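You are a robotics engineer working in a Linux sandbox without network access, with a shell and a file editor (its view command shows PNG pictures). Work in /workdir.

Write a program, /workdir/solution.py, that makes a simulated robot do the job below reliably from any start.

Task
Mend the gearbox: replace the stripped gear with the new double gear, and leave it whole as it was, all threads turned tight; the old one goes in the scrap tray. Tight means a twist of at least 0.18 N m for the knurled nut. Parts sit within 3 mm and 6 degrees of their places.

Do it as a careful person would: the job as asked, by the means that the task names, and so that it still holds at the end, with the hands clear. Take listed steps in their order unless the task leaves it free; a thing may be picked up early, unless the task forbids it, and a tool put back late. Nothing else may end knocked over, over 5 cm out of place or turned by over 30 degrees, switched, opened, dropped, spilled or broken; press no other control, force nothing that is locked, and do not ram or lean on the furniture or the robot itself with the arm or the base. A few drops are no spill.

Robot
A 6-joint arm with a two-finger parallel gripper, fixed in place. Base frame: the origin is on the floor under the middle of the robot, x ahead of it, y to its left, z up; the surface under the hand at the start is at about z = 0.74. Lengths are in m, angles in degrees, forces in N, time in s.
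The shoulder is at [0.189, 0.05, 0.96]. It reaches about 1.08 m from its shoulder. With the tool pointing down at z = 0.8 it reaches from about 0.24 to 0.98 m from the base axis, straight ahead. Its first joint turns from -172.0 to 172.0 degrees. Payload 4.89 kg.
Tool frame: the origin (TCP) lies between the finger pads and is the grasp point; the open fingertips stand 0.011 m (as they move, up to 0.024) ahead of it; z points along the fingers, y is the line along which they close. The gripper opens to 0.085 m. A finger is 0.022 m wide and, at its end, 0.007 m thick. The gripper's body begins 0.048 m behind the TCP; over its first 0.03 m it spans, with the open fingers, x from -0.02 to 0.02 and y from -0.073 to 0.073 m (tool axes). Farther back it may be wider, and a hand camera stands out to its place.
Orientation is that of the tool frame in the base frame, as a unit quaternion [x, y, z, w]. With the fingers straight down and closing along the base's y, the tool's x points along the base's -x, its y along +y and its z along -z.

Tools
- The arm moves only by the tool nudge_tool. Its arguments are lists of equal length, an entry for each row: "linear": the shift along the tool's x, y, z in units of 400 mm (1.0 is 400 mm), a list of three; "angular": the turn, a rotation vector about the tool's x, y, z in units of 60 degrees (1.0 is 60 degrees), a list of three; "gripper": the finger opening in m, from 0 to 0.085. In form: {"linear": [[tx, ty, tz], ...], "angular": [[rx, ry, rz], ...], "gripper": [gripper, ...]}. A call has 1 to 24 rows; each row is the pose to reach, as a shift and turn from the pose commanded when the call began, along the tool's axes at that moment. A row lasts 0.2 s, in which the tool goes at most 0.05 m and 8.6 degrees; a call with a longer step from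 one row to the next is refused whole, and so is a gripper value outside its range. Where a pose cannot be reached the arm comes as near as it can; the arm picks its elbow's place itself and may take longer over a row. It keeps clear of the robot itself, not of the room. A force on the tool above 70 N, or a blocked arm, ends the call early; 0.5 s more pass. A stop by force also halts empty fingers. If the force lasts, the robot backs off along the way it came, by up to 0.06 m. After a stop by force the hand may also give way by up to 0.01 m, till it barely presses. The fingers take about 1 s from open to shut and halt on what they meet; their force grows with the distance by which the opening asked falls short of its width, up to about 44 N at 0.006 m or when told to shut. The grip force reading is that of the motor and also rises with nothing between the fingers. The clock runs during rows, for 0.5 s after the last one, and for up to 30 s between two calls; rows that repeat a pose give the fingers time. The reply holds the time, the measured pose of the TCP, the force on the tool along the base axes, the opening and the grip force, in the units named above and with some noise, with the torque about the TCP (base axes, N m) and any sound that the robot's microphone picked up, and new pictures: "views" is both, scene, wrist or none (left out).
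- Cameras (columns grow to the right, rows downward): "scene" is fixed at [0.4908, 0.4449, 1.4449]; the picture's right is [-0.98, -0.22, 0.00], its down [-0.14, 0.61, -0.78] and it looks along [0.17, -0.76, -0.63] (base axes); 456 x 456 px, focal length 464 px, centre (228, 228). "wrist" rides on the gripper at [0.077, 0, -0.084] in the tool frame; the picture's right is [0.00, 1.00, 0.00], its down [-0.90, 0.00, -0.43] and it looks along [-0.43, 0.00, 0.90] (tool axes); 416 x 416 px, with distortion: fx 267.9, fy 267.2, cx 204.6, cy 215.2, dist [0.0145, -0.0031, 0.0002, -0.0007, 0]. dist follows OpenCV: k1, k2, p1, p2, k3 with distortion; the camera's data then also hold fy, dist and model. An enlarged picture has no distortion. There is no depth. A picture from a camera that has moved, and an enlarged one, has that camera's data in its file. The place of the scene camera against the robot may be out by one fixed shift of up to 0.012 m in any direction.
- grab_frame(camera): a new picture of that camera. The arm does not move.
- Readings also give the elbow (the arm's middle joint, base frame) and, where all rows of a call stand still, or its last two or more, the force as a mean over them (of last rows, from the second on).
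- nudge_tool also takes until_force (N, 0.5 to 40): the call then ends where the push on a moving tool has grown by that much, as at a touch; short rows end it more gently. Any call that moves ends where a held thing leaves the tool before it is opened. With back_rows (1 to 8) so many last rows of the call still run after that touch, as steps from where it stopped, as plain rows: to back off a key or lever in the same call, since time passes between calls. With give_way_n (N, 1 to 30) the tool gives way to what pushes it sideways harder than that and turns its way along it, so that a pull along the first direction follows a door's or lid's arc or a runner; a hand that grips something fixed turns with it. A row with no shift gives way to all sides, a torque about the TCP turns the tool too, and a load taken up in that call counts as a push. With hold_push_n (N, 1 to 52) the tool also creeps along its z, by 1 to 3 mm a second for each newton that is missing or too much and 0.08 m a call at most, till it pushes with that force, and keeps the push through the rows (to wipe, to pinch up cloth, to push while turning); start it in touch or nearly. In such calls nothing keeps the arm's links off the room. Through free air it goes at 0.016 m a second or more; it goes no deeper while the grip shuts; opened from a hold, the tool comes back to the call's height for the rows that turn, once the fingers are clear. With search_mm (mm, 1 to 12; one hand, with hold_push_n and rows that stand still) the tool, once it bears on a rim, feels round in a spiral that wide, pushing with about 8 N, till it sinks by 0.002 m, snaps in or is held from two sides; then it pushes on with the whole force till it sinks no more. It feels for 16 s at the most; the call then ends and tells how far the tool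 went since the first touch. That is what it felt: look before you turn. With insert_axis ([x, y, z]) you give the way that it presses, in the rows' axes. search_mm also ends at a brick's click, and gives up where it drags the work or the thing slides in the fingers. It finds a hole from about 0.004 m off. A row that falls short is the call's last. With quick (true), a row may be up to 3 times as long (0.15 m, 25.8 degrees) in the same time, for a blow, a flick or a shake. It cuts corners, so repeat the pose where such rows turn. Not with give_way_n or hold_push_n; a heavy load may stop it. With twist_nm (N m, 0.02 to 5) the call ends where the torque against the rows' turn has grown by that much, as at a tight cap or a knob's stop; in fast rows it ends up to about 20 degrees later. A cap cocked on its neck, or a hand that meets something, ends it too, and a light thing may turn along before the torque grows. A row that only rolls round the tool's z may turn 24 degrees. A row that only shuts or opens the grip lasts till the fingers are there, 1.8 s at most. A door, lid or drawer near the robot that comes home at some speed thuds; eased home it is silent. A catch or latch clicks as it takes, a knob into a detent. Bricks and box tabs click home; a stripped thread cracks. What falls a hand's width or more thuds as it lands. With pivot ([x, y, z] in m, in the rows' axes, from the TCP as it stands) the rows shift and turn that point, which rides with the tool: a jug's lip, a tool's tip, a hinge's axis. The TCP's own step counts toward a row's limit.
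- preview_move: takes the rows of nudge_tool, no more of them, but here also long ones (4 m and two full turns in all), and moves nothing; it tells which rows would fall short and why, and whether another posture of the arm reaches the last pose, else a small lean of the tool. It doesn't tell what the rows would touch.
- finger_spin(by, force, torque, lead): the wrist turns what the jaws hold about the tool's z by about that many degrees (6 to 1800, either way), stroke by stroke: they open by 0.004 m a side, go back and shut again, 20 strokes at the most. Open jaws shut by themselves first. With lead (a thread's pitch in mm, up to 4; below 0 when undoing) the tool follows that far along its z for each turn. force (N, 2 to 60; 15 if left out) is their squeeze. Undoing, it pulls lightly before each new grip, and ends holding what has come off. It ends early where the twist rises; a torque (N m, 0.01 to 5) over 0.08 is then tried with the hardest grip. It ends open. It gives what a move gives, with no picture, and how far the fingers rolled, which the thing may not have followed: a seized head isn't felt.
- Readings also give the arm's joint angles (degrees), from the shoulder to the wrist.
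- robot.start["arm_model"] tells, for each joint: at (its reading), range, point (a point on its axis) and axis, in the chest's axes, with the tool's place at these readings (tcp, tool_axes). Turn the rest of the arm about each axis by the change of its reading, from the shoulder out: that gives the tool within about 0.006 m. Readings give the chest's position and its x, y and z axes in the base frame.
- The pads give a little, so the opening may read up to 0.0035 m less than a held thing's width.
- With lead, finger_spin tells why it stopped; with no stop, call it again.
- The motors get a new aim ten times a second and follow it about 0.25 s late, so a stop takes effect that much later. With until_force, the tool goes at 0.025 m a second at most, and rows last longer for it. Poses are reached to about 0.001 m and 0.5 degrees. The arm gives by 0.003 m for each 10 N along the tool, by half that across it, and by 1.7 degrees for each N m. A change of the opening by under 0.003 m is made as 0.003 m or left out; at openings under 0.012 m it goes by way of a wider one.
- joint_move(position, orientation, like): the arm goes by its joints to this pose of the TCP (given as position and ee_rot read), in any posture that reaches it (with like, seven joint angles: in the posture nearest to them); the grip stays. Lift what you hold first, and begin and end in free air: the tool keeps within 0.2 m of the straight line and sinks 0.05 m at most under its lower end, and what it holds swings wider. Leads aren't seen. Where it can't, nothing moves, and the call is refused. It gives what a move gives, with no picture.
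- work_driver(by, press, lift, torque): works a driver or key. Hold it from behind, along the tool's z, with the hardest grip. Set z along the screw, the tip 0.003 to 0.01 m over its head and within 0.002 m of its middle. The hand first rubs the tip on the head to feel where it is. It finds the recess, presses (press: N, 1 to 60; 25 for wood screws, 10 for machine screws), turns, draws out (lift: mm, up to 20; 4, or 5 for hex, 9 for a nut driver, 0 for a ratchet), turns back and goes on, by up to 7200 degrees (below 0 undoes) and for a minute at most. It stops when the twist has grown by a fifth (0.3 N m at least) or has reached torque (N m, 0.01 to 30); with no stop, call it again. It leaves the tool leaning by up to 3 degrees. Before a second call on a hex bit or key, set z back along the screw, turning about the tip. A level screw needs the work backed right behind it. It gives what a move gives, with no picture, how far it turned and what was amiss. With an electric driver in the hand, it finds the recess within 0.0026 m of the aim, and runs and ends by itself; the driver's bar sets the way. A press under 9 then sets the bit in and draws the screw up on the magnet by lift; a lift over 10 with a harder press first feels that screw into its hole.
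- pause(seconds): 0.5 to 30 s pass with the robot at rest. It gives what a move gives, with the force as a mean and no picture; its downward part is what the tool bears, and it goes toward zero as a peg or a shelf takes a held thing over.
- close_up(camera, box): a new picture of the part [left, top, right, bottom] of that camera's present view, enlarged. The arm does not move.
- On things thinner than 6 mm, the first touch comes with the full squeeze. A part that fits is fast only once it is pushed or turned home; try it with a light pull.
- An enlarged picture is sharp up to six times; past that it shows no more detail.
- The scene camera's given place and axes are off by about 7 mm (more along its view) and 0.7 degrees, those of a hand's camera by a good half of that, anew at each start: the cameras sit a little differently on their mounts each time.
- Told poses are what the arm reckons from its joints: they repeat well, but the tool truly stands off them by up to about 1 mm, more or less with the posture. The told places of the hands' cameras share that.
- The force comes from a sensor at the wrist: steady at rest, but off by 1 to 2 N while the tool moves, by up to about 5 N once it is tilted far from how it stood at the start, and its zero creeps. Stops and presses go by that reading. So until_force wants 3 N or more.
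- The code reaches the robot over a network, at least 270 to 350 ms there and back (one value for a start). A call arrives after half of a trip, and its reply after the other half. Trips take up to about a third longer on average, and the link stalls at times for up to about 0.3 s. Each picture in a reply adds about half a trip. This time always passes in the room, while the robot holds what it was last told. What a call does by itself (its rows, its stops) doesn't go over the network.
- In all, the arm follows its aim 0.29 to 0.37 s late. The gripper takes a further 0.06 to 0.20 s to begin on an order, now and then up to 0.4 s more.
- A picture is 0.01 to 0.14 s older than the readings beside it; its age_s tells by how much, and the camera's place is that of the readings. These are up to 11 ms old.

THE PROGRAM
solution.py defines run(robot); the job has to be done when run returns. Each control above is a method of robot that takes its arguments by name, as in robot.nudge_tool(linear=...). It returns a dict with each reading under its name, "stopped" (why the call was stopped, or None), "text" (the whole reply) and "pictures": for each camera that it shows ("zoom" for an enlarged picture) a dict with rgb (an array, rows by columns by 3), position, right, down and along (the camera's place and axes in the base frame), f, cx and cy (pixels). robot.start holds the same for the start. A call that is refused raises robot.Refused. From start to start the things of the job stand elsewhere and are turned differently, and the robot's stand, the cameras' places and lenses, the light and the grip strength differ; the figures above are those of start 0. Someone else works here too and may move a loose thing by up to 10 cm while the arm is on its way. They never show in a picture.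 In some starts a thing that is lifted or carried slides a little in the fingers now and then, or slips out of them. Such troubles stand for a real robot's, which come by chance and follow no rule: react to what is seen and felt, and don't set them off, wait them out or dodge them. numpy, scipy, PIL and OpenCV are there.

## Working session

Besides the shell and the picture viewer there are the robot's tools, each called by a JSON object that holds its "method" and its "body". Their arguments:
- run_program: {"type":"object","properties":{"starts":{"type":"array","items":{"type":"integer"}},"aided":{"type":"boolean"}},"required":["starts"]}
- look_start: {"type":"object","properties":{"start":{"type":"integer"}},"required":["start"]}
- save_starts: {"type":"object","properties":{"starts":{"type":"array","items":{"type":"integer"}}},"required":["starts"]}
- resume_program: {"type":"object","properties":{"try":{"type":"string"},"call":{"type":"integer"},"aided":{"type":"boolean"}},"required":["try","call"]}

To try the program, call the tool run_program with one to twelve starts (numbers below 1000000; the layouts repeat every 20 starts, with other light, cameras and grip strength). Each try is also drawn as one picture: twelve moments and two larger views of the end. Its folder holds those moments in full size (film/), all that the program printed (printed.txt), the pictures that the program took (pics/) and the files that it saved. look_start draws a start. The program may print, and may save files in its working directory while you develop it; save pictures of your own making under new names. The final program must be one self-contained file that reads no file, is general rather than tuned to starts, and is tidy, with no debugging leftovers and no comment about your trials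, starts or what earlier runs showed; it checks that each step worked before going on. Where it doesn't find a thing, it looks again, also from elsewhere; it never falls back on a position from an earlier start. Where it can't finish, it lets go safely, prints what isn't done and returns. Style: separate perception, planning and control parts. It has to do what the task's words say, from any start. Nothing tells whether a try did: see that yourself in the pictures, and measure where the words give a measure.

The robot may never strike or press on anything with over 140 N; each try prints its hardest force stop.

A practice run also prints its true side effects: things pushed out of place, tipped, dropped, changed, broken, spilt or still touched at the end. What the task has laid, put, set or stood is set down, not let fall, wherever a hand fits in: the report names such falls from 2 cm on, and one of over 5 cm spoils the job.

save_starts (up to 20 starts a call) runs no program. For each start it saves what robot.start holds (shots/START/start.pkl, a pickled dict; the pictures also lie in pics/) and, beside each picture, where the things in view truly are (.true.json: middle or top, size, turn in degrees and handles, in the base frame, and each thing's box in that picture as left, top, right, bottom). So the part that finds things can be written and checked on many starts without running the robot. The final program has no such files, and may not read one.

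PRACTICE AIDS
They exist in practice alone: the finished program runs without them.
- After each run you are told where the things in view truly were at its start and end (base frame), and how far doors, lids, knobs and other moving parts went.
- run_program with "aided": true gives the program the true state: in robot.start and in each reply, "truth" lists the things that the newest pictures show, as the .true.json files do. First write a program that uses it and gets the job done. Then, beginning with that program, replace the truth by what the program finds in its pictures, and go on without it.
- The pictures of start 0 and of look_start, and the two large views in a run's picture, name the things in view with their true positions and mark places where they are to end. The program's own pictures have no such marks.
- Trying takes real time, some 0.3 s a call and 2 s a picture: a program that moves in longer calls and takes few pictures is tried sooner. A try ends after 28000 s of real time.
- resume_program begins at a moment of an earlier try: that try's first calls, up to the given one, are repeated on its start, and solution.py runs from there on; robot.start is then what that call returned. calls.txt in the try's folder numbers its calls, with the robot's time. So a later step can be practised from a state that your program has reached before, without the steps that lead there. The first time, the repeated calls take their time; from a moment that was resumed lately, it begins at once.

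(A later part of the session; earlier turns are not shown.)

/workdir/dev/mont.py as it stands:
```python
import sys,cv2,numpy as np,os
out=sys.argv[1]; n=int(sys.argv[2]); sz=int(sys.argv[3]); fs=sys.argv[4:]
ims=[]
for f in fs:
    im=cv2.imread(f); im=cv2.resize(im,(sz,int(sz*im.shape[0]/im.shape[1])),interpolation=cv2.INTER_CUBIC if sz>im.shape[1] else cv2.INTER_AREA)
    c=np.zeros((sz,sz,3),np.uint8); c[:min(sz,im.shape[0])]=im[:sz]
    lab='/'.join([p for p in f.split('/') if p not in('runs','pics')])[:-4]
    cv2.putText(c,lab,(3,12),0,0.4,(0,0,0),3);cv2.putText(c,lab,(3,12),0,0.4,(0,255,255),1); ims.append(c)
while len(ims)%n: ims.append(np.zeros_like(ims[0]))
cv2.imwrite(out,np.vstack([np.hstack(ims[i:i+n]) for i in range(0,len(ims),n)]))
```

{"method": "run_program", "body": {"starts": [1,2,3,4,5,6,7,8,9,10,11,12], "aided": true}}

```text
start 1: the program ran to its end; ended at 1165 s after 209 calls; force stops 0; side effects: none; picture: runs/014_start1/film.png
truly, at the start (base frame, m): double gear middle [0.458, -0.804, 0.76], turned -54.0 degrees; output gear middle [0.435, -0.583, 0.811], turned -90.0 degrees; bearing bridge middle [0.435, -0.55, 0.814], turned -90.0 degrees; knurled nut middle [0.435, -0.477, 0.825], turned -90.0 degrees; knurled nut middle [0.435, -0.623, 0.825], turned -90.0 degrees; stripped gear middle [0.435, -0.546, 0.798], turned -90.0 degrees; scrap tray top [0.46, -0.345, 0.754], turned -90.0 degrees
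truly, at the end (base frame, m): double gear middle [0.435, -0.546, 0.798], turned -132.0 degrees; output gear middle [0.435, -0.582, 0.811], turned -88.0 degrees; bearing bridge middle [0.435, -0.55, 0.814], turned -90.0 degrees; knurled nut middle [0.435, -0.477, 0.825], turned 64.0 degrees; knurled nut middle [0.434, -0.623, 0.825], turned -112.0 degrees; stripped gear middle [0.459, -0.345, 0.764], turned -90.0 degrees; scrap tray top [0.46, -0.345, 0.754], turned -90.0 degrees; gearbox frame middle [0.435, -0.55, 0.788], turned -90.0 degrees; motor pinion middle [0.435, -0.51, 0.791], turned to -0.0 degrees (shut 0.0, open 360.0); gearbox project board middle [0.445, -0.55, 0.749], turned -90.0 degrees; scrap tray middle [0.46, -0.345, 0.763], turned -90.0 degrees; hand towel middle [0.727, -0.642, 0.757], its own corners [[0.789, -0.62, 0.743], [0.82, -0.764, 0.744], [0.756, -0.647, 0.774], [0.685, -0.496, 0.743]], 39% lying open; blue cloth middle [0.696, -0.863, 0.761], its own corners [[0.729, -0.839, 0.775], [0.704, -0.904, 0.741], [0.749, -0.823, 0.778], [0.712, -0.779, 0.741]], 24% lying open
truly, parts that move: motor pinion turns from 0 (shut) to 360 (open) degrees: 0 at the start, 0 to 0 on the way, -0 at the end
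real 1082 02:51:27

start 2: the program ran to its end; ended at 1117 s after 350 calls; force stops 0; side effects: gear output is still touched; picture: runs/014_start2/film.png
truly, at the start (base frame, m): double gear middle [0.683, -0.711, 0.76], turned -56.0 degrees; output gear middle [0.635, -0.533, 0.811], turned -90.0 degrees; bearing bridge middle [0.635, -0.5, 0.814], turned -90.0 degrees; knurled nut middle [0.635, -0.427, 0.825], turned -90.0 degrees; knurled nut middle [0.635, -0.573, 0.825], turned -90.0 degrees; stripped gear middle [0.635, -0.496, 0.798], turned -90.0 degrees; scrap tray top [0.66, -0.295, 0.754], turned -90.0 degrees; scrap tray middle [0.66, -0.295, 0.763], turned -90.0 degrees; motor pinion middle [0.635, -0.46, 0.791], turned to 0.0 degrees (shut 0.0, open 360.0); gearbox frame middle [0.635, -0.5, 0.788], turned -90.0 degrees; gearbox project board middle [0.645, -0.5, 0.749], turned -90.0 degrees; control knob middle [0.741, 0.037, 0.752], turned -90.0 degrees; fuse middle [0.795, 0.028, 0.753], turned -90.0 degrees; gearbox leaflet middle [0.957, -0.22, 0.873], turned -89.0 degrees
truly, at the end (base frame, m): double gear middle [0.635, -0.497, 0.798], turned -71.0 degrees; output gear middle [0.635, -0.466, 0.836], turned -165.0 degrees; bearing bridge middle [0.764, -0.362, 0.754], turned -90.0 degrees; knurled nut middle [0.524, -0.583, 0.757], turned -89.0 degrees; knurled nut middle [0.524, -0.51, 0.757], turned 90.0 degrees; stripped gear middle [0.658, -0.296, 0.764], turned -89.0 degrees; scrap tray top [0.66, -0.295, 0.754], turned -90.0 degrees; motor pinion middle [0.635, -0.46, 0.791], turned to -11.9 degrees (shut 0.0, open 360.0); gearbox frame middle [0.635, -0.5, 0.788], turned -90.0 degrees; gearbox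 project board middle [0.645, -0.5, 0.749], turned -90.0 degrees; scrap tray middle [0.66, -0.295, 0.763], turned -90.0 degrees; hand towel middle [0.927, -0.592, 0.757], its own corners [[0.989, -0.569, 0.743], [1.02, -0.714, 0.744], [0.956, -0.597, 0.774], [0.885, -0.446, 0.743]], 39% lying open; gearbox leaflet middle [0.957, -0.22, 0.873], turned -89.0 degrees
truly, parts that move: motor pinion turns from 0 (shut) to 360 (open) degrees: 0 at the start, -12 to 0 on the way, -11.9 at the end
Stopped: the output gear does not go on. Not done: fit the output gear; fit the bridge; tighten the first nut; tighten the second nut.
real 1069 02:50:51

start 3: the program ran to its end; ended at 797 s after 163 calls; force stops 0; side effects: gear bridge is still touched; picture: runs/014_start3/film.png
truly, at the start (base frame, m): double gear middle [0.724, -0.556, 0.76], turned -151.0 degrees; output gear middle [0.635, -0.433, 0.811], turned -90.0 degrees; bearing bridge middle [0.635, -0.4, 0.814], turned -90.0 degrees; knurled nut middle [0.635, -0.327, 0.825], turned -90.0 degrees; knurled nut middle [0.635, -0.473, 0.825], turned -90.0 degrees; stripped gear middle [0.635, -0.396, 0.798], turned -90.0 degrees; scrap tray top [0.66, -0.195, 0.754], turned -90.0 degrees; control knob middle [0.741, 0.137, 0.752], turned -90.0 degrees; control knob middle [0.741, 0.193, 0.752], turned -90.0 degrees; scrap tray middle [0.66, -0.195, 0.763], turned -90.0 degrees; fuse middle [0.795, 0.128, 0.753], turned -90.0 degrees; relay middle [0.807, 0.193, 0.761], turned -75.0 degrees; fuse middle [0.837, 0.128, 0.753], turned -90.0 degrees
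truly, at the end (base frame, m): double gear middle [0.635, -0.396, 0.798], turned 131.0 degrees; output gear middle [0.635, -0.432, 0.811], turned -148.0 degrees; bearing bridge middle [0.62, -0.4, 1.115], turned 0.0 degrees; knurled nut middle [0.524, -0.478, 0.757], turned -91.0 degrees; knurled nut middle [0.59, -0.525, 0.757], turned -91.0 degrees; stripped gear middle [0.66, -0.195, 0.764], turned -90.0 degrees; scrap tray top [0.66, -0.195, 0.754], turned -90.0 degrees; motor pinion middle [0.635, -0.36, 0.791], turned to 0.0 degrees (shut 0.0, open 360.0); gearbox frame middle [0.635, -0.4, 0.788], turned -90.0 degrees; gearbox project board middle [0.645, -0.4, 0.749], turned -90.0 degrees; scrap tray middle [0.66, -0.195, 0.763], turned -90.0 degrees
truly, parts that move: motor pinion turns from 0 (shut) to 360 (open) degrees: 0 at the start, 0 to 0 on the way, 0 at the end
Stopped: the gearbox is not to be seen. Not done: fit the bridge; tighten the first nut; tighten the second nut.
real 797 02:46:25

start 4: the program ran to its end; ended at 79 s after 27 calls; force stops 0; side effects: none; picture: runs/014_start4/film.png
truly, at the start (base frame, m): double gear middle [0.63, -0.648, 0.76], turned 14.0 degrees; output gear middle [0.635, -0.433, 0.811], turned -90.0 degrees; bearing bridge middle [0.635, -0.4, 0.814], turned -90.0 degrees; knurled nut middle [0.635, -0.327, 0.825], turned -90.0 degrees; knurled nut middle [0.635, -0.473, 0.825], turned -90.0 degrees; stripped gear middle [0.635, -0.396, 0.798], turned -90.0 degrees; scrap tray top [0.66, -0.195, 0.754], turned -90.0 degrees
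truly, at the end (base frame, m): double gear middle [0.63, -0.648, 0.76], turned 14.0 degrees; output gear middle [0.635, -0.433, 0.811], turned -90.0 degrees; bearing bridge middle [0.635, -0.4, 0.814], turned -90.0 degrees; knurled nut middle [0.635, -0.327, 0.825], turned -90.0 degrees; knurled nut middle [0.635, -0.473, 0.825], turned -90.0 degrees; stripped gear middle [0.635, -0.396, 0.798], turned -90.0 degrees; scrap tray top [0.66, -0.195, 0.754], turned -90.0 degrees; motor pinion middle [0.635, -0.36, 0.791], turned to 0.0 degrees (shut 0.0, open 360.0); gearbox frame middle [0.635, -0.4, 0.788], turned -90.0 degrees; gearbox project board middle [0.645, -0.4, 0.749], turned -90.0 degrees; scrap tray middle [0.66, -0.195, 0.763], turned -90.0 degrees
truly, parts that move: motor pinion turns from 0 (shut) to 360 (open) degrees: 0 at the start, 0 to 0 on the way, 0 at the end
Stopped: the gearbox could not be measured. Not done: measure the gearbox; take off the first nut; take off the second nut; take off the bridge; take off the output gear; put the stripped gear in the scrap tray; fit the new gear; fit the output gear; fit the bridge; tighten the first nut; tighten the second nut.
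real 117 02:34:38

start 5: the program ran to its end; ended at 1227 s after 228 calls; force stops 0; side effects: none; picture: runs/014_start5/film.png
truly, at the start (base frame, m): double gear middle [0.55, -0.819, 0.76], turned -90.0 degrees; output gear middle [0.535, -0.583, 0.811], turned -90.0 degrees; bearing bridge middle [0.535, -0.55, 0.814], turned -90.0 degrees; knurled nut middle [0.535, -0.477, 0.825], turned -90.0 degrees; knurled nut middle [0.535, -0.623, 0.825], turned -90.0 degrees; stripped gear middle [0.535, -0.546, 0.798], turned -90.0 degrees; scrap tray top [0.49, -0.388, 0.754], turned 95.0 degrees
truly, at the end (base frame, m): double gear middle [0.536, -0.546, 0.798], turned -132.0 degrees; output gear middle [0.535, -0.583, 0.811], turned -88.0 degrees; bearing bridge middle [0.536, -0.55, 0.814], turned -90.0 degrees; knurled nut middle [0.536, -0.477, 0.825], turned -115.0 degrees; knurled nut middle [0.535, -0.623, 0.825], turned -129.0 degrees; stripped gear middle [0.489, -0.389, 0.764], turned -90.0 degrees; scrap tray top [0.49, -0.388, 0.754], turned 95.0 degrees; gearbox frame middle [0.536, -0.55, 0.788], turned -90.0 degrees; motor pinion middle [0.536, -0.51, 0.791], turned to 0.0 degrees (shut 0.0, open 360.0); gearbox project board middle [0.545, -0.55, 0.749], turned -90.0 degrees; scrap tray middle [0.49, -0.388, 0.763], turned 95.0 degrees; hand towel middle [0.827, -0.642, 0.757], its own corners [[0.889, -0.619, 0.743], [0.92, -0.764, 0.744], [0.856, -0.647, 0.774], [0.785, -0.496, 0.743]], 39% lying open; blue cloth middle [0.796, -0.863, 0.761], its own corners [[0.829, -0.839, 0.775], [0.804, -0.904, 0.741], [0.849, -0.823, 0.778], [0.812, -0.779, 0.741]], 24% lying open
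truly, parts that move: motor pinion turns from 0 (shut) to 360 (open) degrees: 0 at the start, 0 to 0 on the way, 0 at the end
real 1153 02:52:42

start 6: the program ran to its end; ended at 1201 s after 288 calls; force stops 0; side effects: none; picture: runs/014_start6/film.png
truly, at the start (base frame, m): double gear middle [0.622, -0.724, 0.76], turned -80.0 degrees; output gear middle [0.635, -0.583, 0.811], turned -90.0 degrees; bearing bridge middle [0.635, -0.55, 0.814], turned -90.0 degrees; knurled nut middle [0.635, -0.477, 0.825], turned -90.0 degrees; knurled nut middle [0.635, -0.623, 0.825], turned -90.0 degrees; stripped gear middle [0.635, -0.546, 0.798], turned -90.0 degrees; scrap tray top [0.66, -0.345, 0.754], turned -90.0 degrees; motor pinion middle [0.635, -0.51, 0.791], turned to 0.0 degrees (shut 0.0, open 360.0); gearbox frame middle [0.635, -0.55, 0.788], turned -90.0 degrees
truly, at the end (base frame, m): double gear middle [0.635, -0.546, 0.798], turned -159.0 degrees; output gear middle [0.635, -0.582, 0.811], turned -175.0 degrees; bearing bridge middle [0.635, -0.55, 0.814], turned -90.0 degrees; knurled nut middle [0.635, -0.477, 0.825], turned -178.0 degrees; knurled nut middle [0.509, -0.587, 0.764], turned 36.0 degrees; stripped gear middle [0.66, -0.345, 0.764], turned -90.0 degrees; scrap tray top [0.66, -0.345, 0.754], turned -90.0 degrees; gearbox frame middle [0.635, -0.55, 0.788], turned -90.0 degrees; gearbox project board middle [0.645, -0.55, 0.749], turned -90.0 degrees; scrap tray middle [0.66, -0.345, 0.763], turned -90.0 degrees; hand towel middle [0.927, -0.642, 0.757], its own corners [[0.989, -0.619, 0.743], [1.02, -0.764, 0.744], [0.956, -0.647, 0.774], [0.885, -0.496, 0.743]], 39% lying open
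truly, parts that move: motor pinion turns from 0 (shut) to 360 (open) degrees: 0 at the start, 0 to 0 on the way, -0 at the end
lost knurled nut
lost output gear
lost knurled nut
Stopped: the knurled nut could not be picked up. Not done: tighten the second nut.
real 1113 02:51:15

start 7: the program ran to its end; ended at 1159 s after 207 calls; force stops 0; side effects: none; picture: runs/014_start7/film.png
truly, at the start (base frame, m): double gear middle [0.451, -0.777, 0.76], turned 12.0 degrees; output gear middle [0.435, -0.533, 0.811], turned -90.0 degrees; bearing bridge middle [0.435, -0.5, 0.814], turned -90.0 degrees; knurled nut middle [0.435, -0.427, 0.825], turned -90.0 degrees; knurled nut middle [0.435, -0.573, 0.825], turned -90.0 degrees; stripped gear middle [0.435, -0.496, 0.798], turned -90.0 degrees; scrap tray top [0.46, -0.295, 0.754], turned -90.0 degrees; scrap tray middle [0.46, -0.295, 0.763], turned -90.0 degrees; control knob middle [0.541, 0.037, 0.752], turned -90.0 degrees; fuse middle [0.595, 0.028, 0.753], turned -90.0 degrees; control knob middle [0.541, 0.093, 0.752], turned -90.0 degrees; relay middle [0.607, 0.093, 0.761], turned -75.0 degrees; gearbox frame middle [0.435, -0.5, 0.788], turned -90.0 degrees; relay middle [0.669, 0.093, 0.761], turned -165.0 degrees; gearbox leaflet middle [0.814, -0.287, 0.873], turned -90.0 degrees
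truly, at the end (base frame, m): double gear middle [0.435, -0.496, 0.798], turned -49.0 degrees; output gear middle [0.435, -0.532, 0.811], turned -92.0 degrees; bearing bridge middle [0.435, -0.5, 0.814], turned -90.0 degrees; knurled nut middle [0.435, -0.427, 0.825], turned -117.0 degrees; knurled nut middle [0.435, -0.573, 0.825], turned -113.0 degrees; stripped gear middle [0.46, -0.296, 0.764], turned -90.0 degrees; scrap tray top [0.46, -0.295, 0.754], turned -90.0 degrees; gearbox frame middle [0.435, -0.5, 0.788], turned -90.0 degrees; gearbox project board middle [0.445, -0.5, 0.749], turned -90.0 degrees; scrap tray middle [0.46, -0.295, 0.763], turned -90.0 degrees; hand towel middle [0.727, -0.592, 0.757], its own corners [[0.789, -0.57, 0.743], [0.82, -0.714, 0.744], [0.756, -0.597, 0.774], [0.685, -0.446, 0.743]], 39% lying open; blue cloth middle [0.696, -0.813, 0.761], its own corners [[0.729, -0.789, 0.775], [0.704, -0.854, 0.741], [0.749, -0.773, 0.778], [0.712, -0.729, 0.741]], 24% lying open
truly, parts that move: motor pinion turns from 0 (shut) to 360 (open) degrees: 0 at the start, 0 to 0 on the way, 0 at the end
real 1094 02:51:21

start 8: the program ran to its end; ended at 1222 s after 227 calls; force stops 0; side effects: none; picture: runs/014_start8/film.png
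truly, at the start (base frame, m): double gear middle [0.715, -0.778, 0.76], turned -22.0 degrees; output gear middle [0.635, -0.583, 0.811], turned -90.0 degrees; bearing bridge middle [0.635, -0.55, 0.814], turned -90.0 degrees; knurled nut middle [0.635, -0.477, 0.825], turned -90.0 degrees; knurled nut middle [0.635, -0.623, 0.825], turned -90.0 degrees; stripped gear middle [0.635, -0.546, 0.798], turned -90.0 degrees; scrap tray top [0.614, -0.385, 0.754], turned 84.0 degrees
truly, at the end (base frame, m): double gear middle [0.634, -0.546, 0.798], turned -49.0 degrees; output gear middle [0.633, -0.582, 0.811], turned -93.0 degrees; bearing bridge middle [0.634, -0.549, 0.814], turned -91.0 degrees; knurled nut middle [0.634, -0.477, 0.825], turned -113.0 degrees; knurled nut middle [0.633, -0.623, 0.825], turned -145.0 degrees; stripped gear middle [0.614, -0.385, 0.764], turned -90.0 degrees; scrap tray top [0.614, -0.385, 0.754], turned 84.0 degrees; gearbox frame middle [0.634, -0.55, 0.788], turned -90.0 degrees; motor pinion middle [0.634, -0.51, 0.791], turned to -0.0 degrees (shut 0.0, open 360.0); gearbox project board middle [0.645, -0.55, 0.749], turned -90.0 degrees; scrap tray middle [0.614, -0.385, 0.763], turned 84.0 degrees; hand towel middle [0.927, -0.642, 0.757], its own corners [[0.989, -0.619, 0.743], [1.02, -0.764, 0.744], [0.956, -0.647, 0.774], [0.885, -0.496, 0.743]], 39% lying open; blue cloth middle [0.896, -0.863, 0.761], its own corners [[0.929, -0.839, 0.775], [0.904, -0.904, 0.741], [0.949, -0.823, 0.778], [0.912, -0.779, 0.741]], 24% lying open
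truly, parts that move: motor pinion turns from 0 (shut) to 360 (open) degrees: 0 at the start, 0 to 0 on the way, -0 at the end
real 1129 02:52:23

start 9: the program ran to its end; ended at 81 s after 30 calls; force stops 0; side effects: none; picture: runs/014_start9/film.png
truly, at the start (base frame, m): double gear middle [0.387, -0.708, 0.76], turned -33.0 degrees; output gear middle [0.435, -0.533, 0.811], turned -90.0 degrees; bearing bridge middle [0.435, -0.5, 0.814], turned -90.0 degrees; knurled nut middle [0.435, -0.427, 0.825], turned -90.0 degrees; knurled nut middle [0.435, -0.573, 0.825], turned -90.0 degrees; stripped gear middle [0.435, -0.496, 0.798], turned -90.0 degrees; scrap tray top [0.46, -0.295, 0.754], turned -90.0 degrees; scrap tray middle [0.46, -0.295, 0.763], turned -90.0 degrees; gearbox frame middle [0.435, -0.5, 0.788], turned -90.0 degrees; gearbox leaflet middle [0.766, -0.214, 0.873], turned -85.0 degrees; gearbox project board middle [0.445, -0.5, 0.749], turned -90.0 degrees
truly, at the end (base frame, m): double gear middle [0.387, -0.708, 0.76], turned -33.0 degrees; output gear middle [0.435, -0.533, 0.811], turned -90.0 degrees; bearing bridge middle [0.435, -0.5, 0.814], turned -90.0 degrees; knurled nut middle [0.435, -0.427, 0.825], turned -90.0 degrees; knurled nut middle [0.435, -0.573, 0.825], turned -90.0 degrees; stripped gear middle [0.435, -0.496, 0.798], turned -90.0 degrees; scrap tray top [0.46, -0.295, 0.754], turned -90.0 degrees; gearbox frame middle [0.435, -0.5, 0.788], turned -90.0 degrees; gearbox project board middle [0.445, -0.5, 0.749], turned -90.0 degrees; scrap tray middle [0.46, -0.295, 0.763], turned -90.0 degrees
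truly, parts that move: motor pinion turns from 0 (shut) to 360 (open) degrees: 0 at the start, 0 to 0 on the way, -0 at the end
Stopped: the gearbox is not to be seen. Not done: take off the first nut; take off the second nut; take off the bridge; take off the output gear; put the stripped gear in the scrap tray; fit the new gear; fit the output gear; fit the bridge; tighten the first nut; tighten the second nut.
real 136 02:34:56

start 10: the program ran to its end; ended at 463 s after 62 calls; force stops 0; side effects: gear nut1 is still touched; picture: runs/014_start10/film.png
truly, at the start (base frame, m): double gear middle [0.6, -0.542, 0.76], turned 99.0 degrees; output gear middle [0.535, -0.383, 0.811], turned -90.0 degrees; bearing bridge middle [0.535, -0.35, 0.814], turned -90.0 degrees; knurled nut middle [0.535, -0.277, 0.825], turned -90.0 degrees; knurled nut middle [0.535, -0.423, 0.825], turned -90.0 degrees; stripped gear middle [0.535, -0.346, 0.798], turned -90.0 degrees; scrap tray top [0.56, -0.145, 0.754], turned -90.0 degrees
truly, at the end (base frame, m): double gear middle [0.6, -0.542, 0.76], turned 99.0 degrees; output gear middle [0.535, -0.383, 0.811], turned -90.0 degrees; bearing bridge middle [0.535, -0.35, 0.814], turned -90.0 degrees; knurled nut middle [0.425, -0.351, 0.757], turned -92.0 degrees; knurled nut middle [0.535, -0.423, 0.828], turned -4.0 degrees; stripped gear middle [0.535, -0.346, 0.798], turned -90.0 degrees; scrap tray top [0.56, -0.145, 0.754], turned -90.0 degrees; gearbox frame middle [0.535, -0.35, 0.788], turned -90.0 degrees; motor pinion middle [0.535, -0.31, 0.791], turned to -0.0 degrees (shut 0.0, open 360.0); gearbox project board middle [0.545, -0.35, 0.749], turned -90.0 degrees; scrap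 tray middle [0.56, -0.145, 0.763], turned -90.0 degrees; hand towel middle [0.827, -0.442, 0.757], its own corners [[0.889, -0.419, 0.743], [0.92, -0.564, 0.744], [0.856, -0.447, 0.774], [0.784, -0.296, 0.743]], 39% lying open; blue cloth middle [0.796, -0.663, 0.761], its own corners [[0.829, -0.639, 0.775], [0.804, -0.704, 0.741], [0.849, -0.623, 0.778], [0.812, -0.579, 0.741]], 24% lying open
truly, parts that move: motor pinion turns from 0 (shut) to 360 (open) degrees: 0 at the start, 0 to 0 on the way, -0 at the end
Stopped: the nut does not come off. Not done: take off the second nut; take off the bridge; take off the output gear; put the stripped gear in the scrap tray; fit the new gear; fit the output gear; fit the bridge; tighten the first nut; tighten the second nut.
real 464 02:40:49

start 11: the program ran to its end; ended at 1212 s after 229 calls; force stops 0; side effects: none; picture: runs/014_start11/film.png
truly, at the start (base frame, m): double gear middle [0.692, -0.683, 0.76], turned 82.0 degrees; output gear middle [0.585, -0.533, 0.811], turned -90.0 degrees; bearing bridge middle [0.585, -0.5, 0.814], turned -90.0 degrees; knurled nut middle [0.585, -0.427, 0.825], turned -90.0 degrees; knurled nut middle [0.585, -0.573, 0.825], turned -90.0 degrees; stripped gear middle [0.585, -0.496, 0.798], turned -90.0 degrees; scrap tray top [0.61, -0.295, 0.754], turned -90.0 degrees
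truly, at the end (base frame, m): double gear middle [0.584, -0.496, 0.798], turned 20.0 degrees; output gear middle [0.583, -0.533, 0.811], turned -92.0 degrees; bearing bridge middle [0.584, -0.5, 0.814], turned -90.0 degrees; knurled nut middle [0.584, -0.427, 0.825], turned -132.0 degrees; knurled nut middle [0.584, -0.573, 0.825], turned -148.0 degrees; stripped gear middle [0.611, -0.295, 0.764], turned -89.0 degrees; scrap tray top [0.61, -0.295, 0.754], turned -90.0 degrees; gearbox frame middle [0.584, -0.5, 0.788], turned -90.0 degrees; motor pinion middle [0.584, -0.46, 0.791], turned to -0.0 degrees (shut 0.0, open 360.0); gearbox project board middle [0.595, -0.5, 0.749], turned -90.0 degrees; scrap tray middle [0.61, -0.295, 0.763], turned -90.0 degrees; hand towel middle [0.876, -0.592, 0.757], its own corners [[0.939, -0.57, 0.743], [0.97, -0.715, 0.744], [0.905, -0.598, 0.774], [0.834, -0.446, 0.743]], 39% lying open; blue cloth middle [0.846, -0.814, 0.761], its own corners [[0.879, -0.789, 0.775], [0.854, -0.855, 0.741], [0.899, -0.774, 0.778], [0.862, -0.729, 0.741]], 24% lying open
truly, parts that move: motor pinion turns from 0 (shut) to 360 (open) degrees: 0 at the start, 0 to 0 on the way, -0 at the end
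real 1140 02:52:27

start 12: the program ran to its end; ended at 1180 s after 214 calls; force stops 0; side effects: none; picture: runs/014_start12/film.png
truly, at the start (base frame, m): double gear middle [0.573, -0.6, 0.76], turned -71.0 degrees; output gear middle [0.635, -0.433, 0.811], turned -90.0 degrees; bearing bridge middle [0.635, -0.4, 0.814], turned -90.0 degrees; knurled nut middle [0.635, -0.327, 0.825], turned -90.0 degrees; knurled nut middle [0.635, -0.473, 0.825], turned -90.0 degrees; stripped gear middle [0.635, -0.396, 0.798], turned -90.0 degrees; scrap tray top [0.66, -0.195, 0.754], turned -90.0 degrees; motor pinion middle [0.635, -0.36, 0.791], turned to 0.0 degrees (shut 0.0, open 360.0); gearbox frame middle [0.635, -0.4, 0.788], turned -90.0 degrees; scrap tray middle [0.66, -0.195, 0.763], turned -90.0 degrees; gearbox project board middle [0.645, -0.4, 0.749], turned -90.0 degrees
truly, at the end (base frame, m): double gear middle [0.636, -0.396, 0.798], turned -159.0 degrees; output gear middle [0.635, -0.432, 0.811], turned -92.0 degrees; bearing bridge middle [0.635, -0.4, 0.814], turned -90.0 degrees; knurled nut middle [0.635, -0.327, 0.825], turned -145.0 degrees; knurled nut middle [0.635, -0.473, 0.825], turned -117.0 degrees; stripped gear middle [0.661, -0.195, 0.764], turned -90.0 degrees; scrap tray top [0.66, -0.195, 0.754], turned -90.0 degrees; gearbox frame middle [0.635, -0.4, 0.788], turned -90.0 degrees; motor pinion middle [0.635, -0.36, 0.791], turned to 0.0 degrees (shut 0.0, open 360.0); gearbox project board middle [0.645, -0.4, 0.749], turned -90.0 degrees; scrap tray middle [0.66, -0.195, 0.763], turned -90.0 degrees; hand towel middle [0.927, -0.492, 0.757], its own corners [[0.989, -0.469, 0.743],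 [1.02, -0.614, 0.744], [0.956, -0.497, 0.774], [0.884, -0.346, 0.743]], 39% lying open; blue cloth middle [0.896, -0.713, 0.761], its own corners [[0.929, -0.689, 0.775], [0.904, -0.754, 0.741], [0.949, -0.673, 0.778], [0.912, -0.629, 0.741]], 24% lying open
truly, parts that move: motor pinion turns from 0 (shut) to 360 (open) degrees: 0 at the start, 0 to 0 on the way, 0 at the end
real 1143 02:51:43
```

```bash
cd /workdir
for s in 4 9; do echo "--- $s"; grep -E "calib|fit[0-9]|>" runs/014_start$s/log.txt | grep -v nudge | cut -c1-200; done; echo --- 10; sed -n '/step 2/,$p' runs/014_start10/log.txt | cut -c1-260
```

```text
--- 4
  > find_gearbox
  > survey
  > measure
    calib 2 [-4.56  0.16 -0.32] [-0.21 -0.31 -0.08] [ 596.06 -729.39  785.  ] yaw 0.17 tilt [0. 0.] q0.42
  > survey
    calib 2 [-4.55  0.13 -0.31] [-0.26 -0.31 -0.08] [ 596.05 -729.43  785.  ] yaw 0.16 tilt [0. 0.] q0.42
  > survey
    calib 2 [-4.6   0.16 -0.33] [-0.09 -0.31 -0.08] [ 596.05 -729.54  785.  ] yaw 0.19 tilt [0. 0.] q0.42
  > survey
--- 9
  > find_gearbox
  > survey
  > measure
    calib 5 [ 3.51  0.36 -8.39] [-0.49 -0.39 -0.08] [ 434.77 -499.06  785.  ] yaw -89.99 tilt [0. 0.] q0.89
    calib 5 [ 3.51  0.5  -8.69] [-0.49 -0.39 -0.08] [ 434.77 -499.06  785.33] yaw -89.99 tilt [0. 0.] q0.89
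  > take_out knurled nut
  > survey
  > pick_from_gearbox knurled nut
  > sight_gearbox
    fit1 #20 PLATE_SHAPE q0.00 [ 381.47 -815.98  785.33] yaw 3.20 tilt [0. 0.] | d [ 3.47 -4.98  0.  ]
  > survey
    fit2 #24 PLATE_SHAPE q0.00 [ 384.9  -817.31  785.33] yaw 4.00 tilt [0. 0.] | d [ 6.9  -6.31  0.  ]
  > survey
    fit3 #28 PLATE_SHAPE q0.00 [ 383.93 -817.75  785.33] yaw 4.00 tilt [0. 0.] | d [ 5.93 -6.75  0.  ]
  > survey
--- 10
== step 2 take off the first nut after call 28 real 99
  > take_out knurled nut
  > survey
   #29 t74 nudge  -> [ 505.2 -350.8 1133.1] yaw-180.0 F[ 0.   0.9 -0.5] Tz-0.01 o85.1 
  > pick_from_gearbox knurled nut
  > sight_gearbox
   #31 t83 nudge  -> [ 532.2 -351.9  878.6] yaw89.9 F[0.3 0.5 0.2] Tz-0.01 o85.1 
    fit1 #32 PLATE_SHAPE q0.94 [ 534.84 -348.57  790.94] yaw 90.16 tilt [0. 0.] | d [-0.54  0.39  0.01]
   #33 t85 nudge  -> [ 534.3 -275.   880.3] yaw90.0 F[ 0.8  0.7 -0.5] Tz-0.01 o42.3 
   #34 t88 nudge {'until_force': 5.0} -> [ 534.3 -275.5  850.5] yaw90.0 F[0.5 0.7 0.4] Tz0.00 o42.3 
  > unscrew knurled nut 
   #35 t144 finge {'by': -720, 'force': 30, 'torque': 1.0, 'lead': -1.0} -> [ 534.6 -276.8  852.6] yaw-90.0 F[-0.02  0.96 -0.2 ] Tz-0.01 o38.4 fingers rolled: -720.0 | strokes: 5
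      TRUE knurled nut (0.535, -0.277, 0.827) -90.0 0 rel [ 0. -0. 26.]
   #36 t208 finge {'by': -720, 'force': 30, 'torque': 1.0, 'lead': -1.0} -> [ 535.3 -277.4  854.7] yaw-90.1 F[ 0.07  0.54 -0.58] Tz-0.01 o38.9 fingers rolled: -720.0 | strokes: 5
      TRUE knurled nut (0.535, -0.277, 0.829) -91.0 0 rel [-0. -0. 26.]
   #37 t273 finge {'by': -720, 'force': 30, 'torque': 1.0, 'lead': -1.0} -> [ 535.  -276.5  856.9] yaw-89.9 F[ 0.21  0.71 -0.5 ] Tz0.00 o38.4 fingers rolled: -720.0 | strokes: 5
      TRUE knurled nut (0.535, -0.277, 0.831) -92.0 0 rel [ 0. -0. 26.]
   #38 t292 finge {'by': -720, 'force': 30, 'torque': 1.0, 'lead': -1.0} -> [ 535.4 -277.2  862.1] yaw-69.6 F[ 0.   0.8 -0.9] Tz0.00 o26.0 fingers rolled: -200.0 | strokes: 2 | stopped: it has come off its thread and is still held
      TRUE knurled nut (0.535, -0.277, 0.836) 108.0 1 rel [-0.  0. 26.]
  > draw_off knurled nut
   #39 t294 nudge {'until_force': 7.0, 'give_way_n': 3} -> [ 535.1 -277.2  865.4] yaw-69.6 F[ 0.   0.3 -1. ] Tz0.00 o26.0 
      TRUE knurled nut (0.535, -0.277, 0.839) 108.0 1 rel [-0. -0. 26.]
  > park
  > set_down 
   #40 t296 nudge  -> [ 535.2 -277.   873.6] yaw-69.6 F[ 0.4  1.3 -1. ] Tz0.01 o26.0 
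      TRUE knurled nut (0.535, -0.277, 0.847) 108.0 1 rel [ 0.  0. 27.]
   #41 t299 nudge  -> [ 480.  -313.9  873.4] yaw-169.3 F[ 0.4  0.8 -0.6] Tz0.00 o26.0 
      TRUE knurled nut (0.481, -0.314, 0.847) 9.0 1 rel [-1. -0. 26.]
   #42 t303 nudge  -> [ 424.4 -350.4  873.2] yaw90.4 F[ 0.6  0.8 -0.7] Tz0.00 o26.0 
      TRUE knurled nut (0.425, -0.351, 0.847) -92.0 1 rel [-0.  0. 26.]
   #43 t305 nudge  -> [ 424.6 -350.7  818.6] yaw89.8 F[0.2 0.4 0.2] Tz0.02 o26.0 
      TRUE knurled nut (0.425, -0.351, 0.793) -92.0 1 rel [-0.  0. 26.]
   #44 t307 nudge {'until_force': 4.0} -> [ 424.7 -350.7  795.5] yaw89.8 F[-0.2  0.5  0.1] Tz0.01 o26.0 
      TRUE knurled nut (0.425, -0.351, 0.769) -92.0 1 rel [-0.  0. 27.]
   #45 t310 nudge {'until_force': 4.0} -> [ 424.6 -351.   783.4] yaw89.8 F[-0.7  0.5  0.3] Tz0.02 o26.0 stopped in row 11: FORCE
      TRUE knurled nut (0.425, -0.351, 0.757) -92.0 1 rel [ 0.  0. 26.]
   #46 t312 nudge  -> [ 424.7 -351.   783.4] yaw89.8 F[-0.23  0.39  0.07] Tz0.01 o42.3 
      TRUE knurled nut (0.425, -0.351, 0.757) -92.0 0 rel [ 0.  0. 26.]
   #47 t314 nudge  -> [ 423.9 -351.   843.6] yaw89.8 F[ 0.1  0.4 -0.3] Tz-0.02 o42.3 
Done: take off the first nut.
== step 3 take off the second nut after call 47 real 330
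  > take_out knurled nut
  > survey
   #48 t316 nudge  -> [ 424.1 -351.   869.4] yaw90.4 F[ 0.2  0.3 -0.7] Tz0.00 o85.1 
   #49 t319 nudge  -> [ 505.8 -351.2 1132.9] yaw180.0 F[ 0.2  0.8 -0.7] Tz-0.01 o85.1 
  > pick_from_gearbox knurled nut
  > sight_gearbox
   #51 t329 nudge  -> [ 531.6 -351.2  878.9] yaw90.4 F[ 0.   0.7 -0.1] Tz0.02 o85.1 
    fit2 #52 PLATE_SHAPE q0.95 [ 534.98 -348.92  790.94] yaw 90.20 tilt [-0.  0.] | d [ 0.13 -0.36  0.01]
   #53 t331 nudge  -> [ 535.4 -421.7  880.1] yaw90.5 F[ 0.4  1.1 -0.1] Tz-0.02 o41.6 
   #54 t334 nudge {'until_force': 5.0} -> [ 535.6 -422.   850. ] yaw90.5 F[0.4 0.6 0.3] Tz0.02 o41.6 
  > unscrew knurled nut 
   #55 t389 finge {'by': -720, 'force': 30, 'torque': 1.0, 'lead': -1.0} -> [ 534.8 -423.2  853.8] yaw-90.0 F[ 0.32  0.51 -0.09] Tz-0.01 o38.4 fingers rolled: -720.0 | strokes: 5
      TRUE knurled nut (0.535, -0.423, 0.827) -90.0 0 rel [-0. -0. 27.]
   #56 t448 finge {'by': -720, 'force': 30, 'torque': 1.0, 'lead': -1.0} -> [ 535.5 -422.7  859.1] yaw112.8 F[0.12 0.74 0.79] Tz0.01 o0.0 fingers rolled: -418.0 | strokes: 4 | stopped: the grip shut on nothing
      TRUE knurled nut (0.535, -0.423, 0.828) -4.0 0 rel [ 0. -1. 31.]
   #57 t450 finge {'by': -720, 'force': 30, 'torque': 1.0, 'lead': -1.0} -> [ 535.5 -422.7  859.1] yaw112.8 F[-0.14  0.73  0.29] Tz0.00 o0.0 fingers rolled: 0.0 | strokes: 0 | stopped: the jaws are shut, and hold nothing
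   #58 t453 finge {'by': -720, 'force': 30, 'torque': 1.0, 'lead': -1.0} -> [ 535.5 -422.7  859.1] yaw112.8 F[-0.14  0.72  0.29] Tz0.00 o0.0 fingers rolled: 0.0 | strokes: 0 | stopped: the jaws are shut, and hold nothing
   #59 t455 finge {'by': -720, 'force': 30, 'torque': 1.0, 'lead': -1.0} -> [ 535.5 -422.7  859.1] yaw112.8 F[-0.12  0.69  0.3 ] Tz0.00 o0.0 fingers rolled: 0.0 | strokes: 0 | stopped: the jaws are shut, and hold nothing
   #60 t458 finge {'by': -720, 'force': 30, 'torque': 1.0, 'lead': -1.0} -> [ 535.5 -422.7  859.1] yaw112.8 F[-0.12  0.7   0.31] Tz0.00 o0.0 fingers rolled: 0.0 | strokes: 0 | stopped: the jaws are shut, and hold nothing
   #61 t460 finge {'by': -720, 'force': 30, 'torque': 1.0, 'lead': -1.0} -> [ 535.5 -422.7  859.1] yaw112.8 F[-0.12  0.69  0.29] Tz0.00 o0.0 fingers rolled: 0.0 | strokes: 0 | stopped: the jaws are shut, and hold nothing
   #62 t463 finge {'by': -720, 'force': 30, 'torque': 1.0, 'lead': -1.0} -> [ 535.5 -422.7  859.1] yaw112.8 F[-0.09  0.66  0.29] Tz0.01 o0.0 fingers rolled: 0.0 | strokes: 0 | stopped: the jaws are shut, and hold nothing
Stopped: the nut does not come off. Not done: take off the second nut; take off the bridge; take off the output gear; put the stripped gear in the scrap tray; fit the new gear; fit the output gear; fit the bridge; tighten the first nut; tighten the second nut.
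```

```bash
cd /workdir && python3 dev/mont.py dev/m.png 4 330 $(for s in 1 2 3 4 5 6 7 8 9 10 11 12; do ls runs/014_start$s/pics/*_zoom.png | sed -n 2p; done); sed -n '1,/step 2/p' runs/014_start10/log.txt | grep -E "calib|>" | cut -c1-200
```

```text
  > find_gearbox
  > survey
   #2 t4 nudge  -> [ 508.7 -348.4 1135.6] yaw180.0 F[-0.1  0.4  0. ] Tz0.00 o85.1 
  > measure
   #4 t12 nudge  -> [ 349.8 -506.7  949.7] yaw-92.3 F[-0.2  0.3  0.2] Tz0.00 o85.1 
   #6 t16 nudge  -> [ 374.3 -538.9 1050.6] yaw178.1 F[-0.1  0.3 -0.4] Tz-0.02 o85.1 
   #8 t19 nudge  -> [ 395.3 -540.1  880.3] yaw178.1 F[-0.3  0.6  0.3] Tz0.00 o85.1 
   #10 t23 nudge  -> [ 261.6 -567.3  950.3] yaw88.2 F[0.4 0.6 0.2] Tz0.00 o85.1 
   #12 t26 nudge  -> [ 432.  -572.9  950.1] yaw88.3 F[-0.2  0.2  0.4] Tz-0.01 o85.1 
    calib 5 [-7.45 10.9  31.4 ] [ 1.21  0.86 -0.43] [ 344.93 -539.65  785.  ] yaw 90.82 tilt [0. 0.] q0.42
  > survey
   #14 t34 nudge  -> [ 509.3 -348.2 1135.5] yaw179.9 F[-0.5  0.1  0.3] Tz-0.01 o85.1 
   #16 t42 nudge  -> [ 537.4 -322.6  950.2] yaw-91.9 F[0.3 0.8 0.3] Tz0.00 o85.1 
   #18 t47 nudge  -> [ 562.8 -355.2 1050.1] yaw177.8 F[ 0.4  0.5 -0.6] Tz-0.02 o85.1 
   #20 t50 nudge  -> [ 582.4 -355.4  880.1] yaw177.9 F[0.5 0.7 0. ] Tz0.01 o85.1 
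   #22 t54 nudge  -> [ 449.7 -382.6  950.1] yaw87.7 F[ 0.4  0.8 -0.5] Tz-0.01 o85.1 
   #24 t56 nudge  -> [ 619.8 -388.4  950.2] yaw87.9 F[-0.2  0.6  0. ] Tz-0.01 o85.1 
    calib 5 [2.52 1.94 4.87] [0.36 0.22 0.  ] [ 535.38 -348.95  785.  ] yaw 90.11 tilt [0. 0.] q0.80
   #26 t62 nudge  -> [ 535.5 -383.8  864.1] yaw88.2 F[ 0.4  0.4 -0.2] Tz-0.01 o13.1 
   #27 t66 nudge {'until_force': 3.0} -> [ 535.4 -383.7  847.9] yaw88.2 F[-0.2  0.4  0.3] Tz0.01 o13.1 stopped in row 14: FORCE
   #28 t67 nudge  -> [ 535.6 -384.   877.2] yaw87.7 F[-0.2  0.7 -0.1] Tz-0.02 o13.1 
    calib 5 [ 2.53  4.48 -0.49] [0.36 0.22 0.  ] [ 535.38 -348.95  790.93] yaw 90.11 tilt [0. 0.] q0.80
```

View /workdir/dev/m.png

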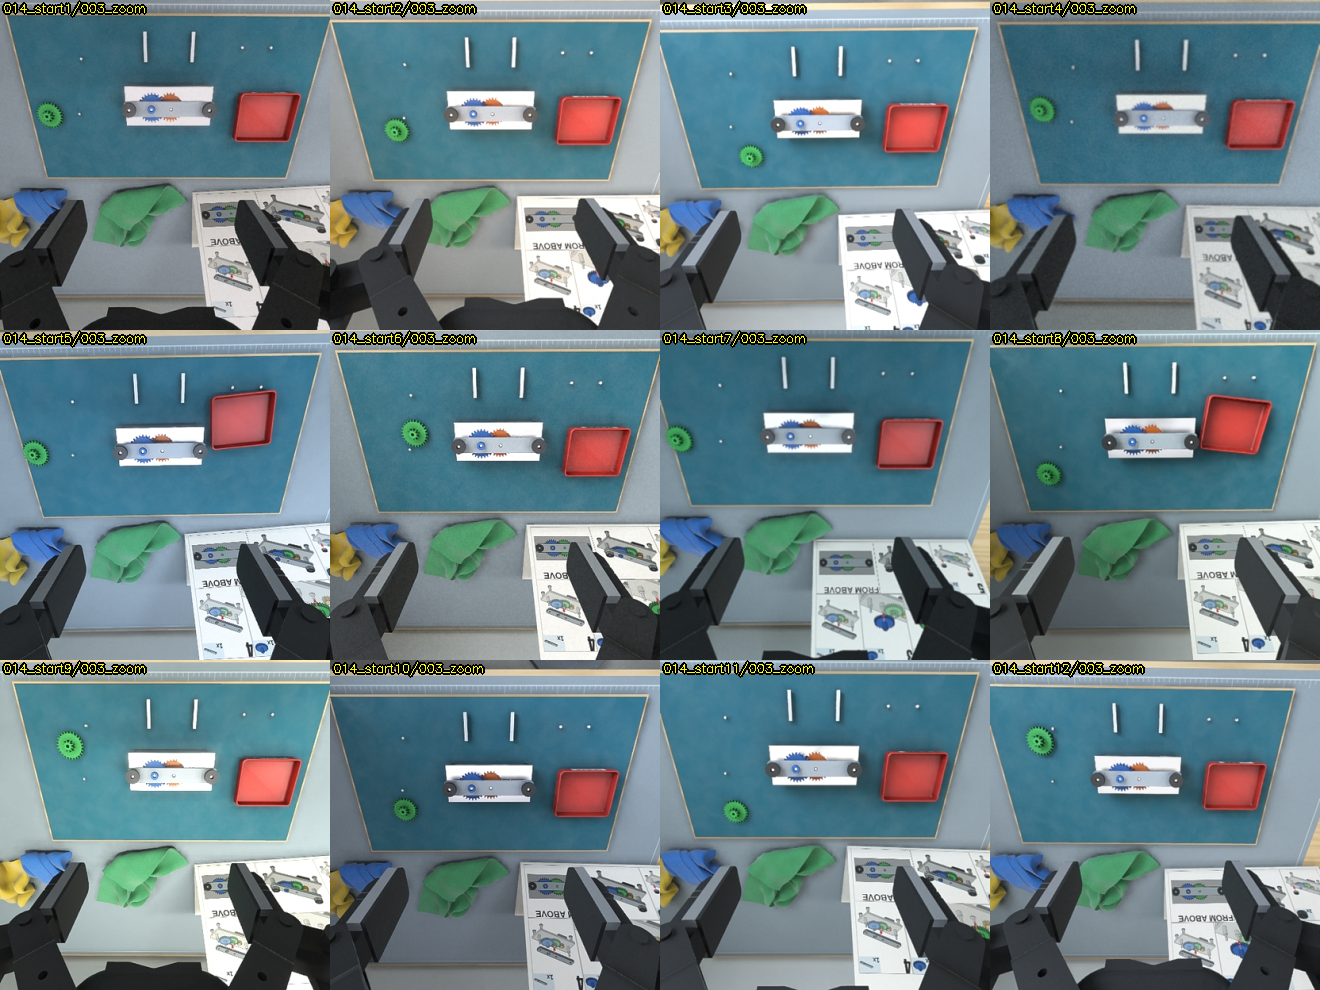

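```bash
cd /workdir && grep -n -B14 -A8 "^lost" runs/014_start6/log.txt | cut -c1-170 | grep -v -E "TRUE (gearbox|bearing|scrap|stripped|double)"
```

```text
85-   #46 t521 finge {'by': -720, 'force': 30, 'torque': 1.0, 'lead': -1.0} -> [ 635.3 -476.9  858.8] yaw-79.6 F[-0.9 -0.6 -0.4] Tz0.01 o25.9 fingers rolled: -190.0 | str
86-      TRUE knurled nut (0.635, -0.477, 0.836) 99.0 0 rel [ 0.  0. 23.]
87-  > draw_off knurled nut
88-   #47 t522 nudge {'until_force': 7.0, 'give_way_n': 3} -> [ 635.4 -476.9  859.8] yaw-79.6 F[-1.1 -0.2 -0.6] Tz0.01 o25.9 
89-      TRUE knurled nut (0.635, -0.477, 0.837) 99.0 0 rel [ 0.  0. 23.]
90-  > park
91-  > set_down 
92-   #48 t524 nudge  -> [ 635.4 -476.8  868.7] yaw-79.6 F[-0.8  0.  -0.4] Tz0.01 o25.9 
93-      TRUE knurled nut (0.635, -0.477, 0.846) 99.0 0 rel [ 0.  0. 23.]
94-   #49 t527 nudge  -> [ 581.1 -472.4  868.2] yaw-174.7 F[ 0.1 -0.4 -0.2] Tz0.01 o25.9 
95-      TRUE knurled nut (0.581, -0.472, 0.846) 4.0 0 rel [ 0.  0. 22.]
96-   #50 t530 nudge  -> [ 540.7 -469.3  867.9] yaw114.8 F[-0.5 -0.1 -0.1] Tz0.02 o0.0 stopped in row 9: the held thing left the tool; the commanded pose is now the measu
97-      TRUE knurled nut (0.551, -0.47, 0.757) -57.0 0 
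98-  > lost
99:lost knurled nut
100-  > survey
101-   #51 t533 nudge  -> [ 578.4 -560.1 1147.6] yaw-180.0 F[-0.9  0.2 -0.4] Tz0.01 o84.7 
102-Done: take off the second nut.
103-== step 4 take off the bridge after call 52 real 545
104-  > take_out bearing bridge
105-  > survey
106-   #53 t540 nudge  -> [ 579.7 -559.8 1148.3] yaw179.9 F[-1.2  0.2 -0.3] Tz0.02 o84.7 
107-  > pick_from_gearbox bearing bridge
--
144-   #74 t597 nudge {'until_force': 5.0} -> [ 634.3 -582.8  833.3] yaw90.2 F[-0.9 -0.5  0.3] Tz0.02 o30.0 
145-   #75 t599 nudge  -> [ 634.8 -582.8  833.4] yaw90.2 F[ 0.79 -0.68  0.03] Tz0.02 o13.9 
146-  > draw_off output gear
147-   #76 t602 nudge {'until_force': 7.0, 'give_way_n': 3} -> [ 634.6 -582.7  857.3] yaw90.2 F[-1.1 -0.2 -0.5] Tz0.00 o13.9 
148-      TRUE output gear (0.635, -0.583, 0.835) -90.0 0 rel [-0.  0. 22.]
149-  > park
150-  > set_down 
151-   #77 t604 nudge  -> [ 634.8 -583.   875.5] yaw90.2 F[-1.  -0.3 -0.7] Tz0.01 o13.9 
152-      TRUE output gear (0.635, -0.583, 0.853) -90.0 0 rel [-0.  0. 22.]
153-   #78 t606 nudge  -> [ 736.5 -552.1  875.4] yaw90.2 F[-1.2 -0.5  0.4] Tz0.02 o13.9 
154-      TRUE output gear (0.736, -0.552, 0.853) -90.0 0 rel [ 0. -1. 22.]
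155-   #79 t608 nudge  -> [ 736.7 -552.3  820.2] yaw90.2 F[-1.3 -0.1  0.3] Tz0.02 o0.0 stopped in row 4: the held thing left the tool; the commanded pose is now the measu
156-      TRUE output gear (0.736, -0.552, 0.763) -88.0 0 rel [ 0. -1. 57.]
157-  > lost
158:lost output gear
159-  > survey
160-   #80 t610 nudge  -> [ 736.6 -552.1  864.4] yaw90.2 F[-1.1 -0.5 -0.5] Tz0.00 o84.7 
161-   #81 t613 nudge  -> [ 578.9 -560.9 1148.7] yaw179.9 F[-1.2  0.3 -0.1] Tz0.01 o84.7 
162-Done: take off the output gear.
163-== step 6 put the stripped gear in the scrap tray after call 82 real 632
164-  > scrap
165-  > survey
166-   #83 t620 nudge  -> [ 579.1 -560.7 1148.3] yaw179.9 F[-1.2  0.5  0.2] Tz0.00 o84.7 
--
413-   #210 t1060 nudge  -> [ 526.8 -552.1  864.2] yaw149.7 F[-0.4  0.2 -0.1] Tz0.01 o42.5 
414-   #211 t1061 nudge  -> [ 527.  -551.7  837.2] yaw149.6 F[-0.3  0.1 -0.2] Tz0.01 o42.5 
415-  > sight knurled nut
416-    fit27 #212 NUT_SHAPE q0.91 [ 526.66 -552.86  750.77] yaw 0.00 tilt [ 0.   -0.01] | d [-1.67  1.15  0.04]
417-   #213 t1063 nudge  -> [ 526.3 -553.   822. ] yaw149.6 F[-0.4 -0.3  0.2] Tz0.00 o42.5 
418-   #214 t1067 nudge {'until_force': 5.0} -> [ 527.  -552.8  777.4] yaw149.6 F[-0.6 -0.2 -0.3] Tz0.01 o42.5 
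419-   #215 t1069 nudge  -> [ 526.9 -552.8  777.4] yaw149.6 F[-0.4  -0.14  0.04] Tz0.01 o25.9 
420-      TRUE knurled nut (0.527, -0.553, 0.757) -90.0 3 rel [-0. -0. 20.]
421-   #216 t1072 nudge  -> [ 527.2 -552.4  801.8] yaw149.6 F[-0.9 -0.2 -0.7] Tz0.00 o25.9 
422-      TRUE knurled nut (0.527, -0.553, 0.782) -90.0 3 rel [-0. -1. 20.]
423-  > sight_gearbox
424-   #217 t1073 nudge  -> [ 526.9 -552.3  865.6] yaw149.6 F[-0.8 -0.3 -0.6] Tz0.00 o0.0 stopped in row 4: the held thing left the tool; the commanded pose is now the me
425-      TRUE knurled nut (0.509, -0.587, 0.764) 36.0 139 
426-  > lost
427:lost knurled nut
428-  > put_back_once knurled nut
429-  > pick_from_board knurled nut
430-  > find knurled nut
431-   #218 t1076 nudge  -> [ 578.9 -560.1 1148. ] yaw-180.0 F[-0.8  0.6 -1.1] Tz-0.01 o85.2 
432-   #220 t1080 nudge  -> [ 510.2 -589.   864.2] yaw-179.9 F[-0.4 -0.2 -0.1] Tz0.02 o42.5 
433-   #221 t1081 nudge  -> [ 509.6 -588.9  837.5] yaw-179.9 F[ 0.  -0.1 -0.3] Tz0.00 o42.5 
434-  > sight knurled nut
435-    fit28 #222 NUT_SHAPE q0.47 [ 510.32 -589.17  750.71] yaw -0.00 tilt [-0.01 -0.03] | d [-0.68 -0.17 -0.02]
```

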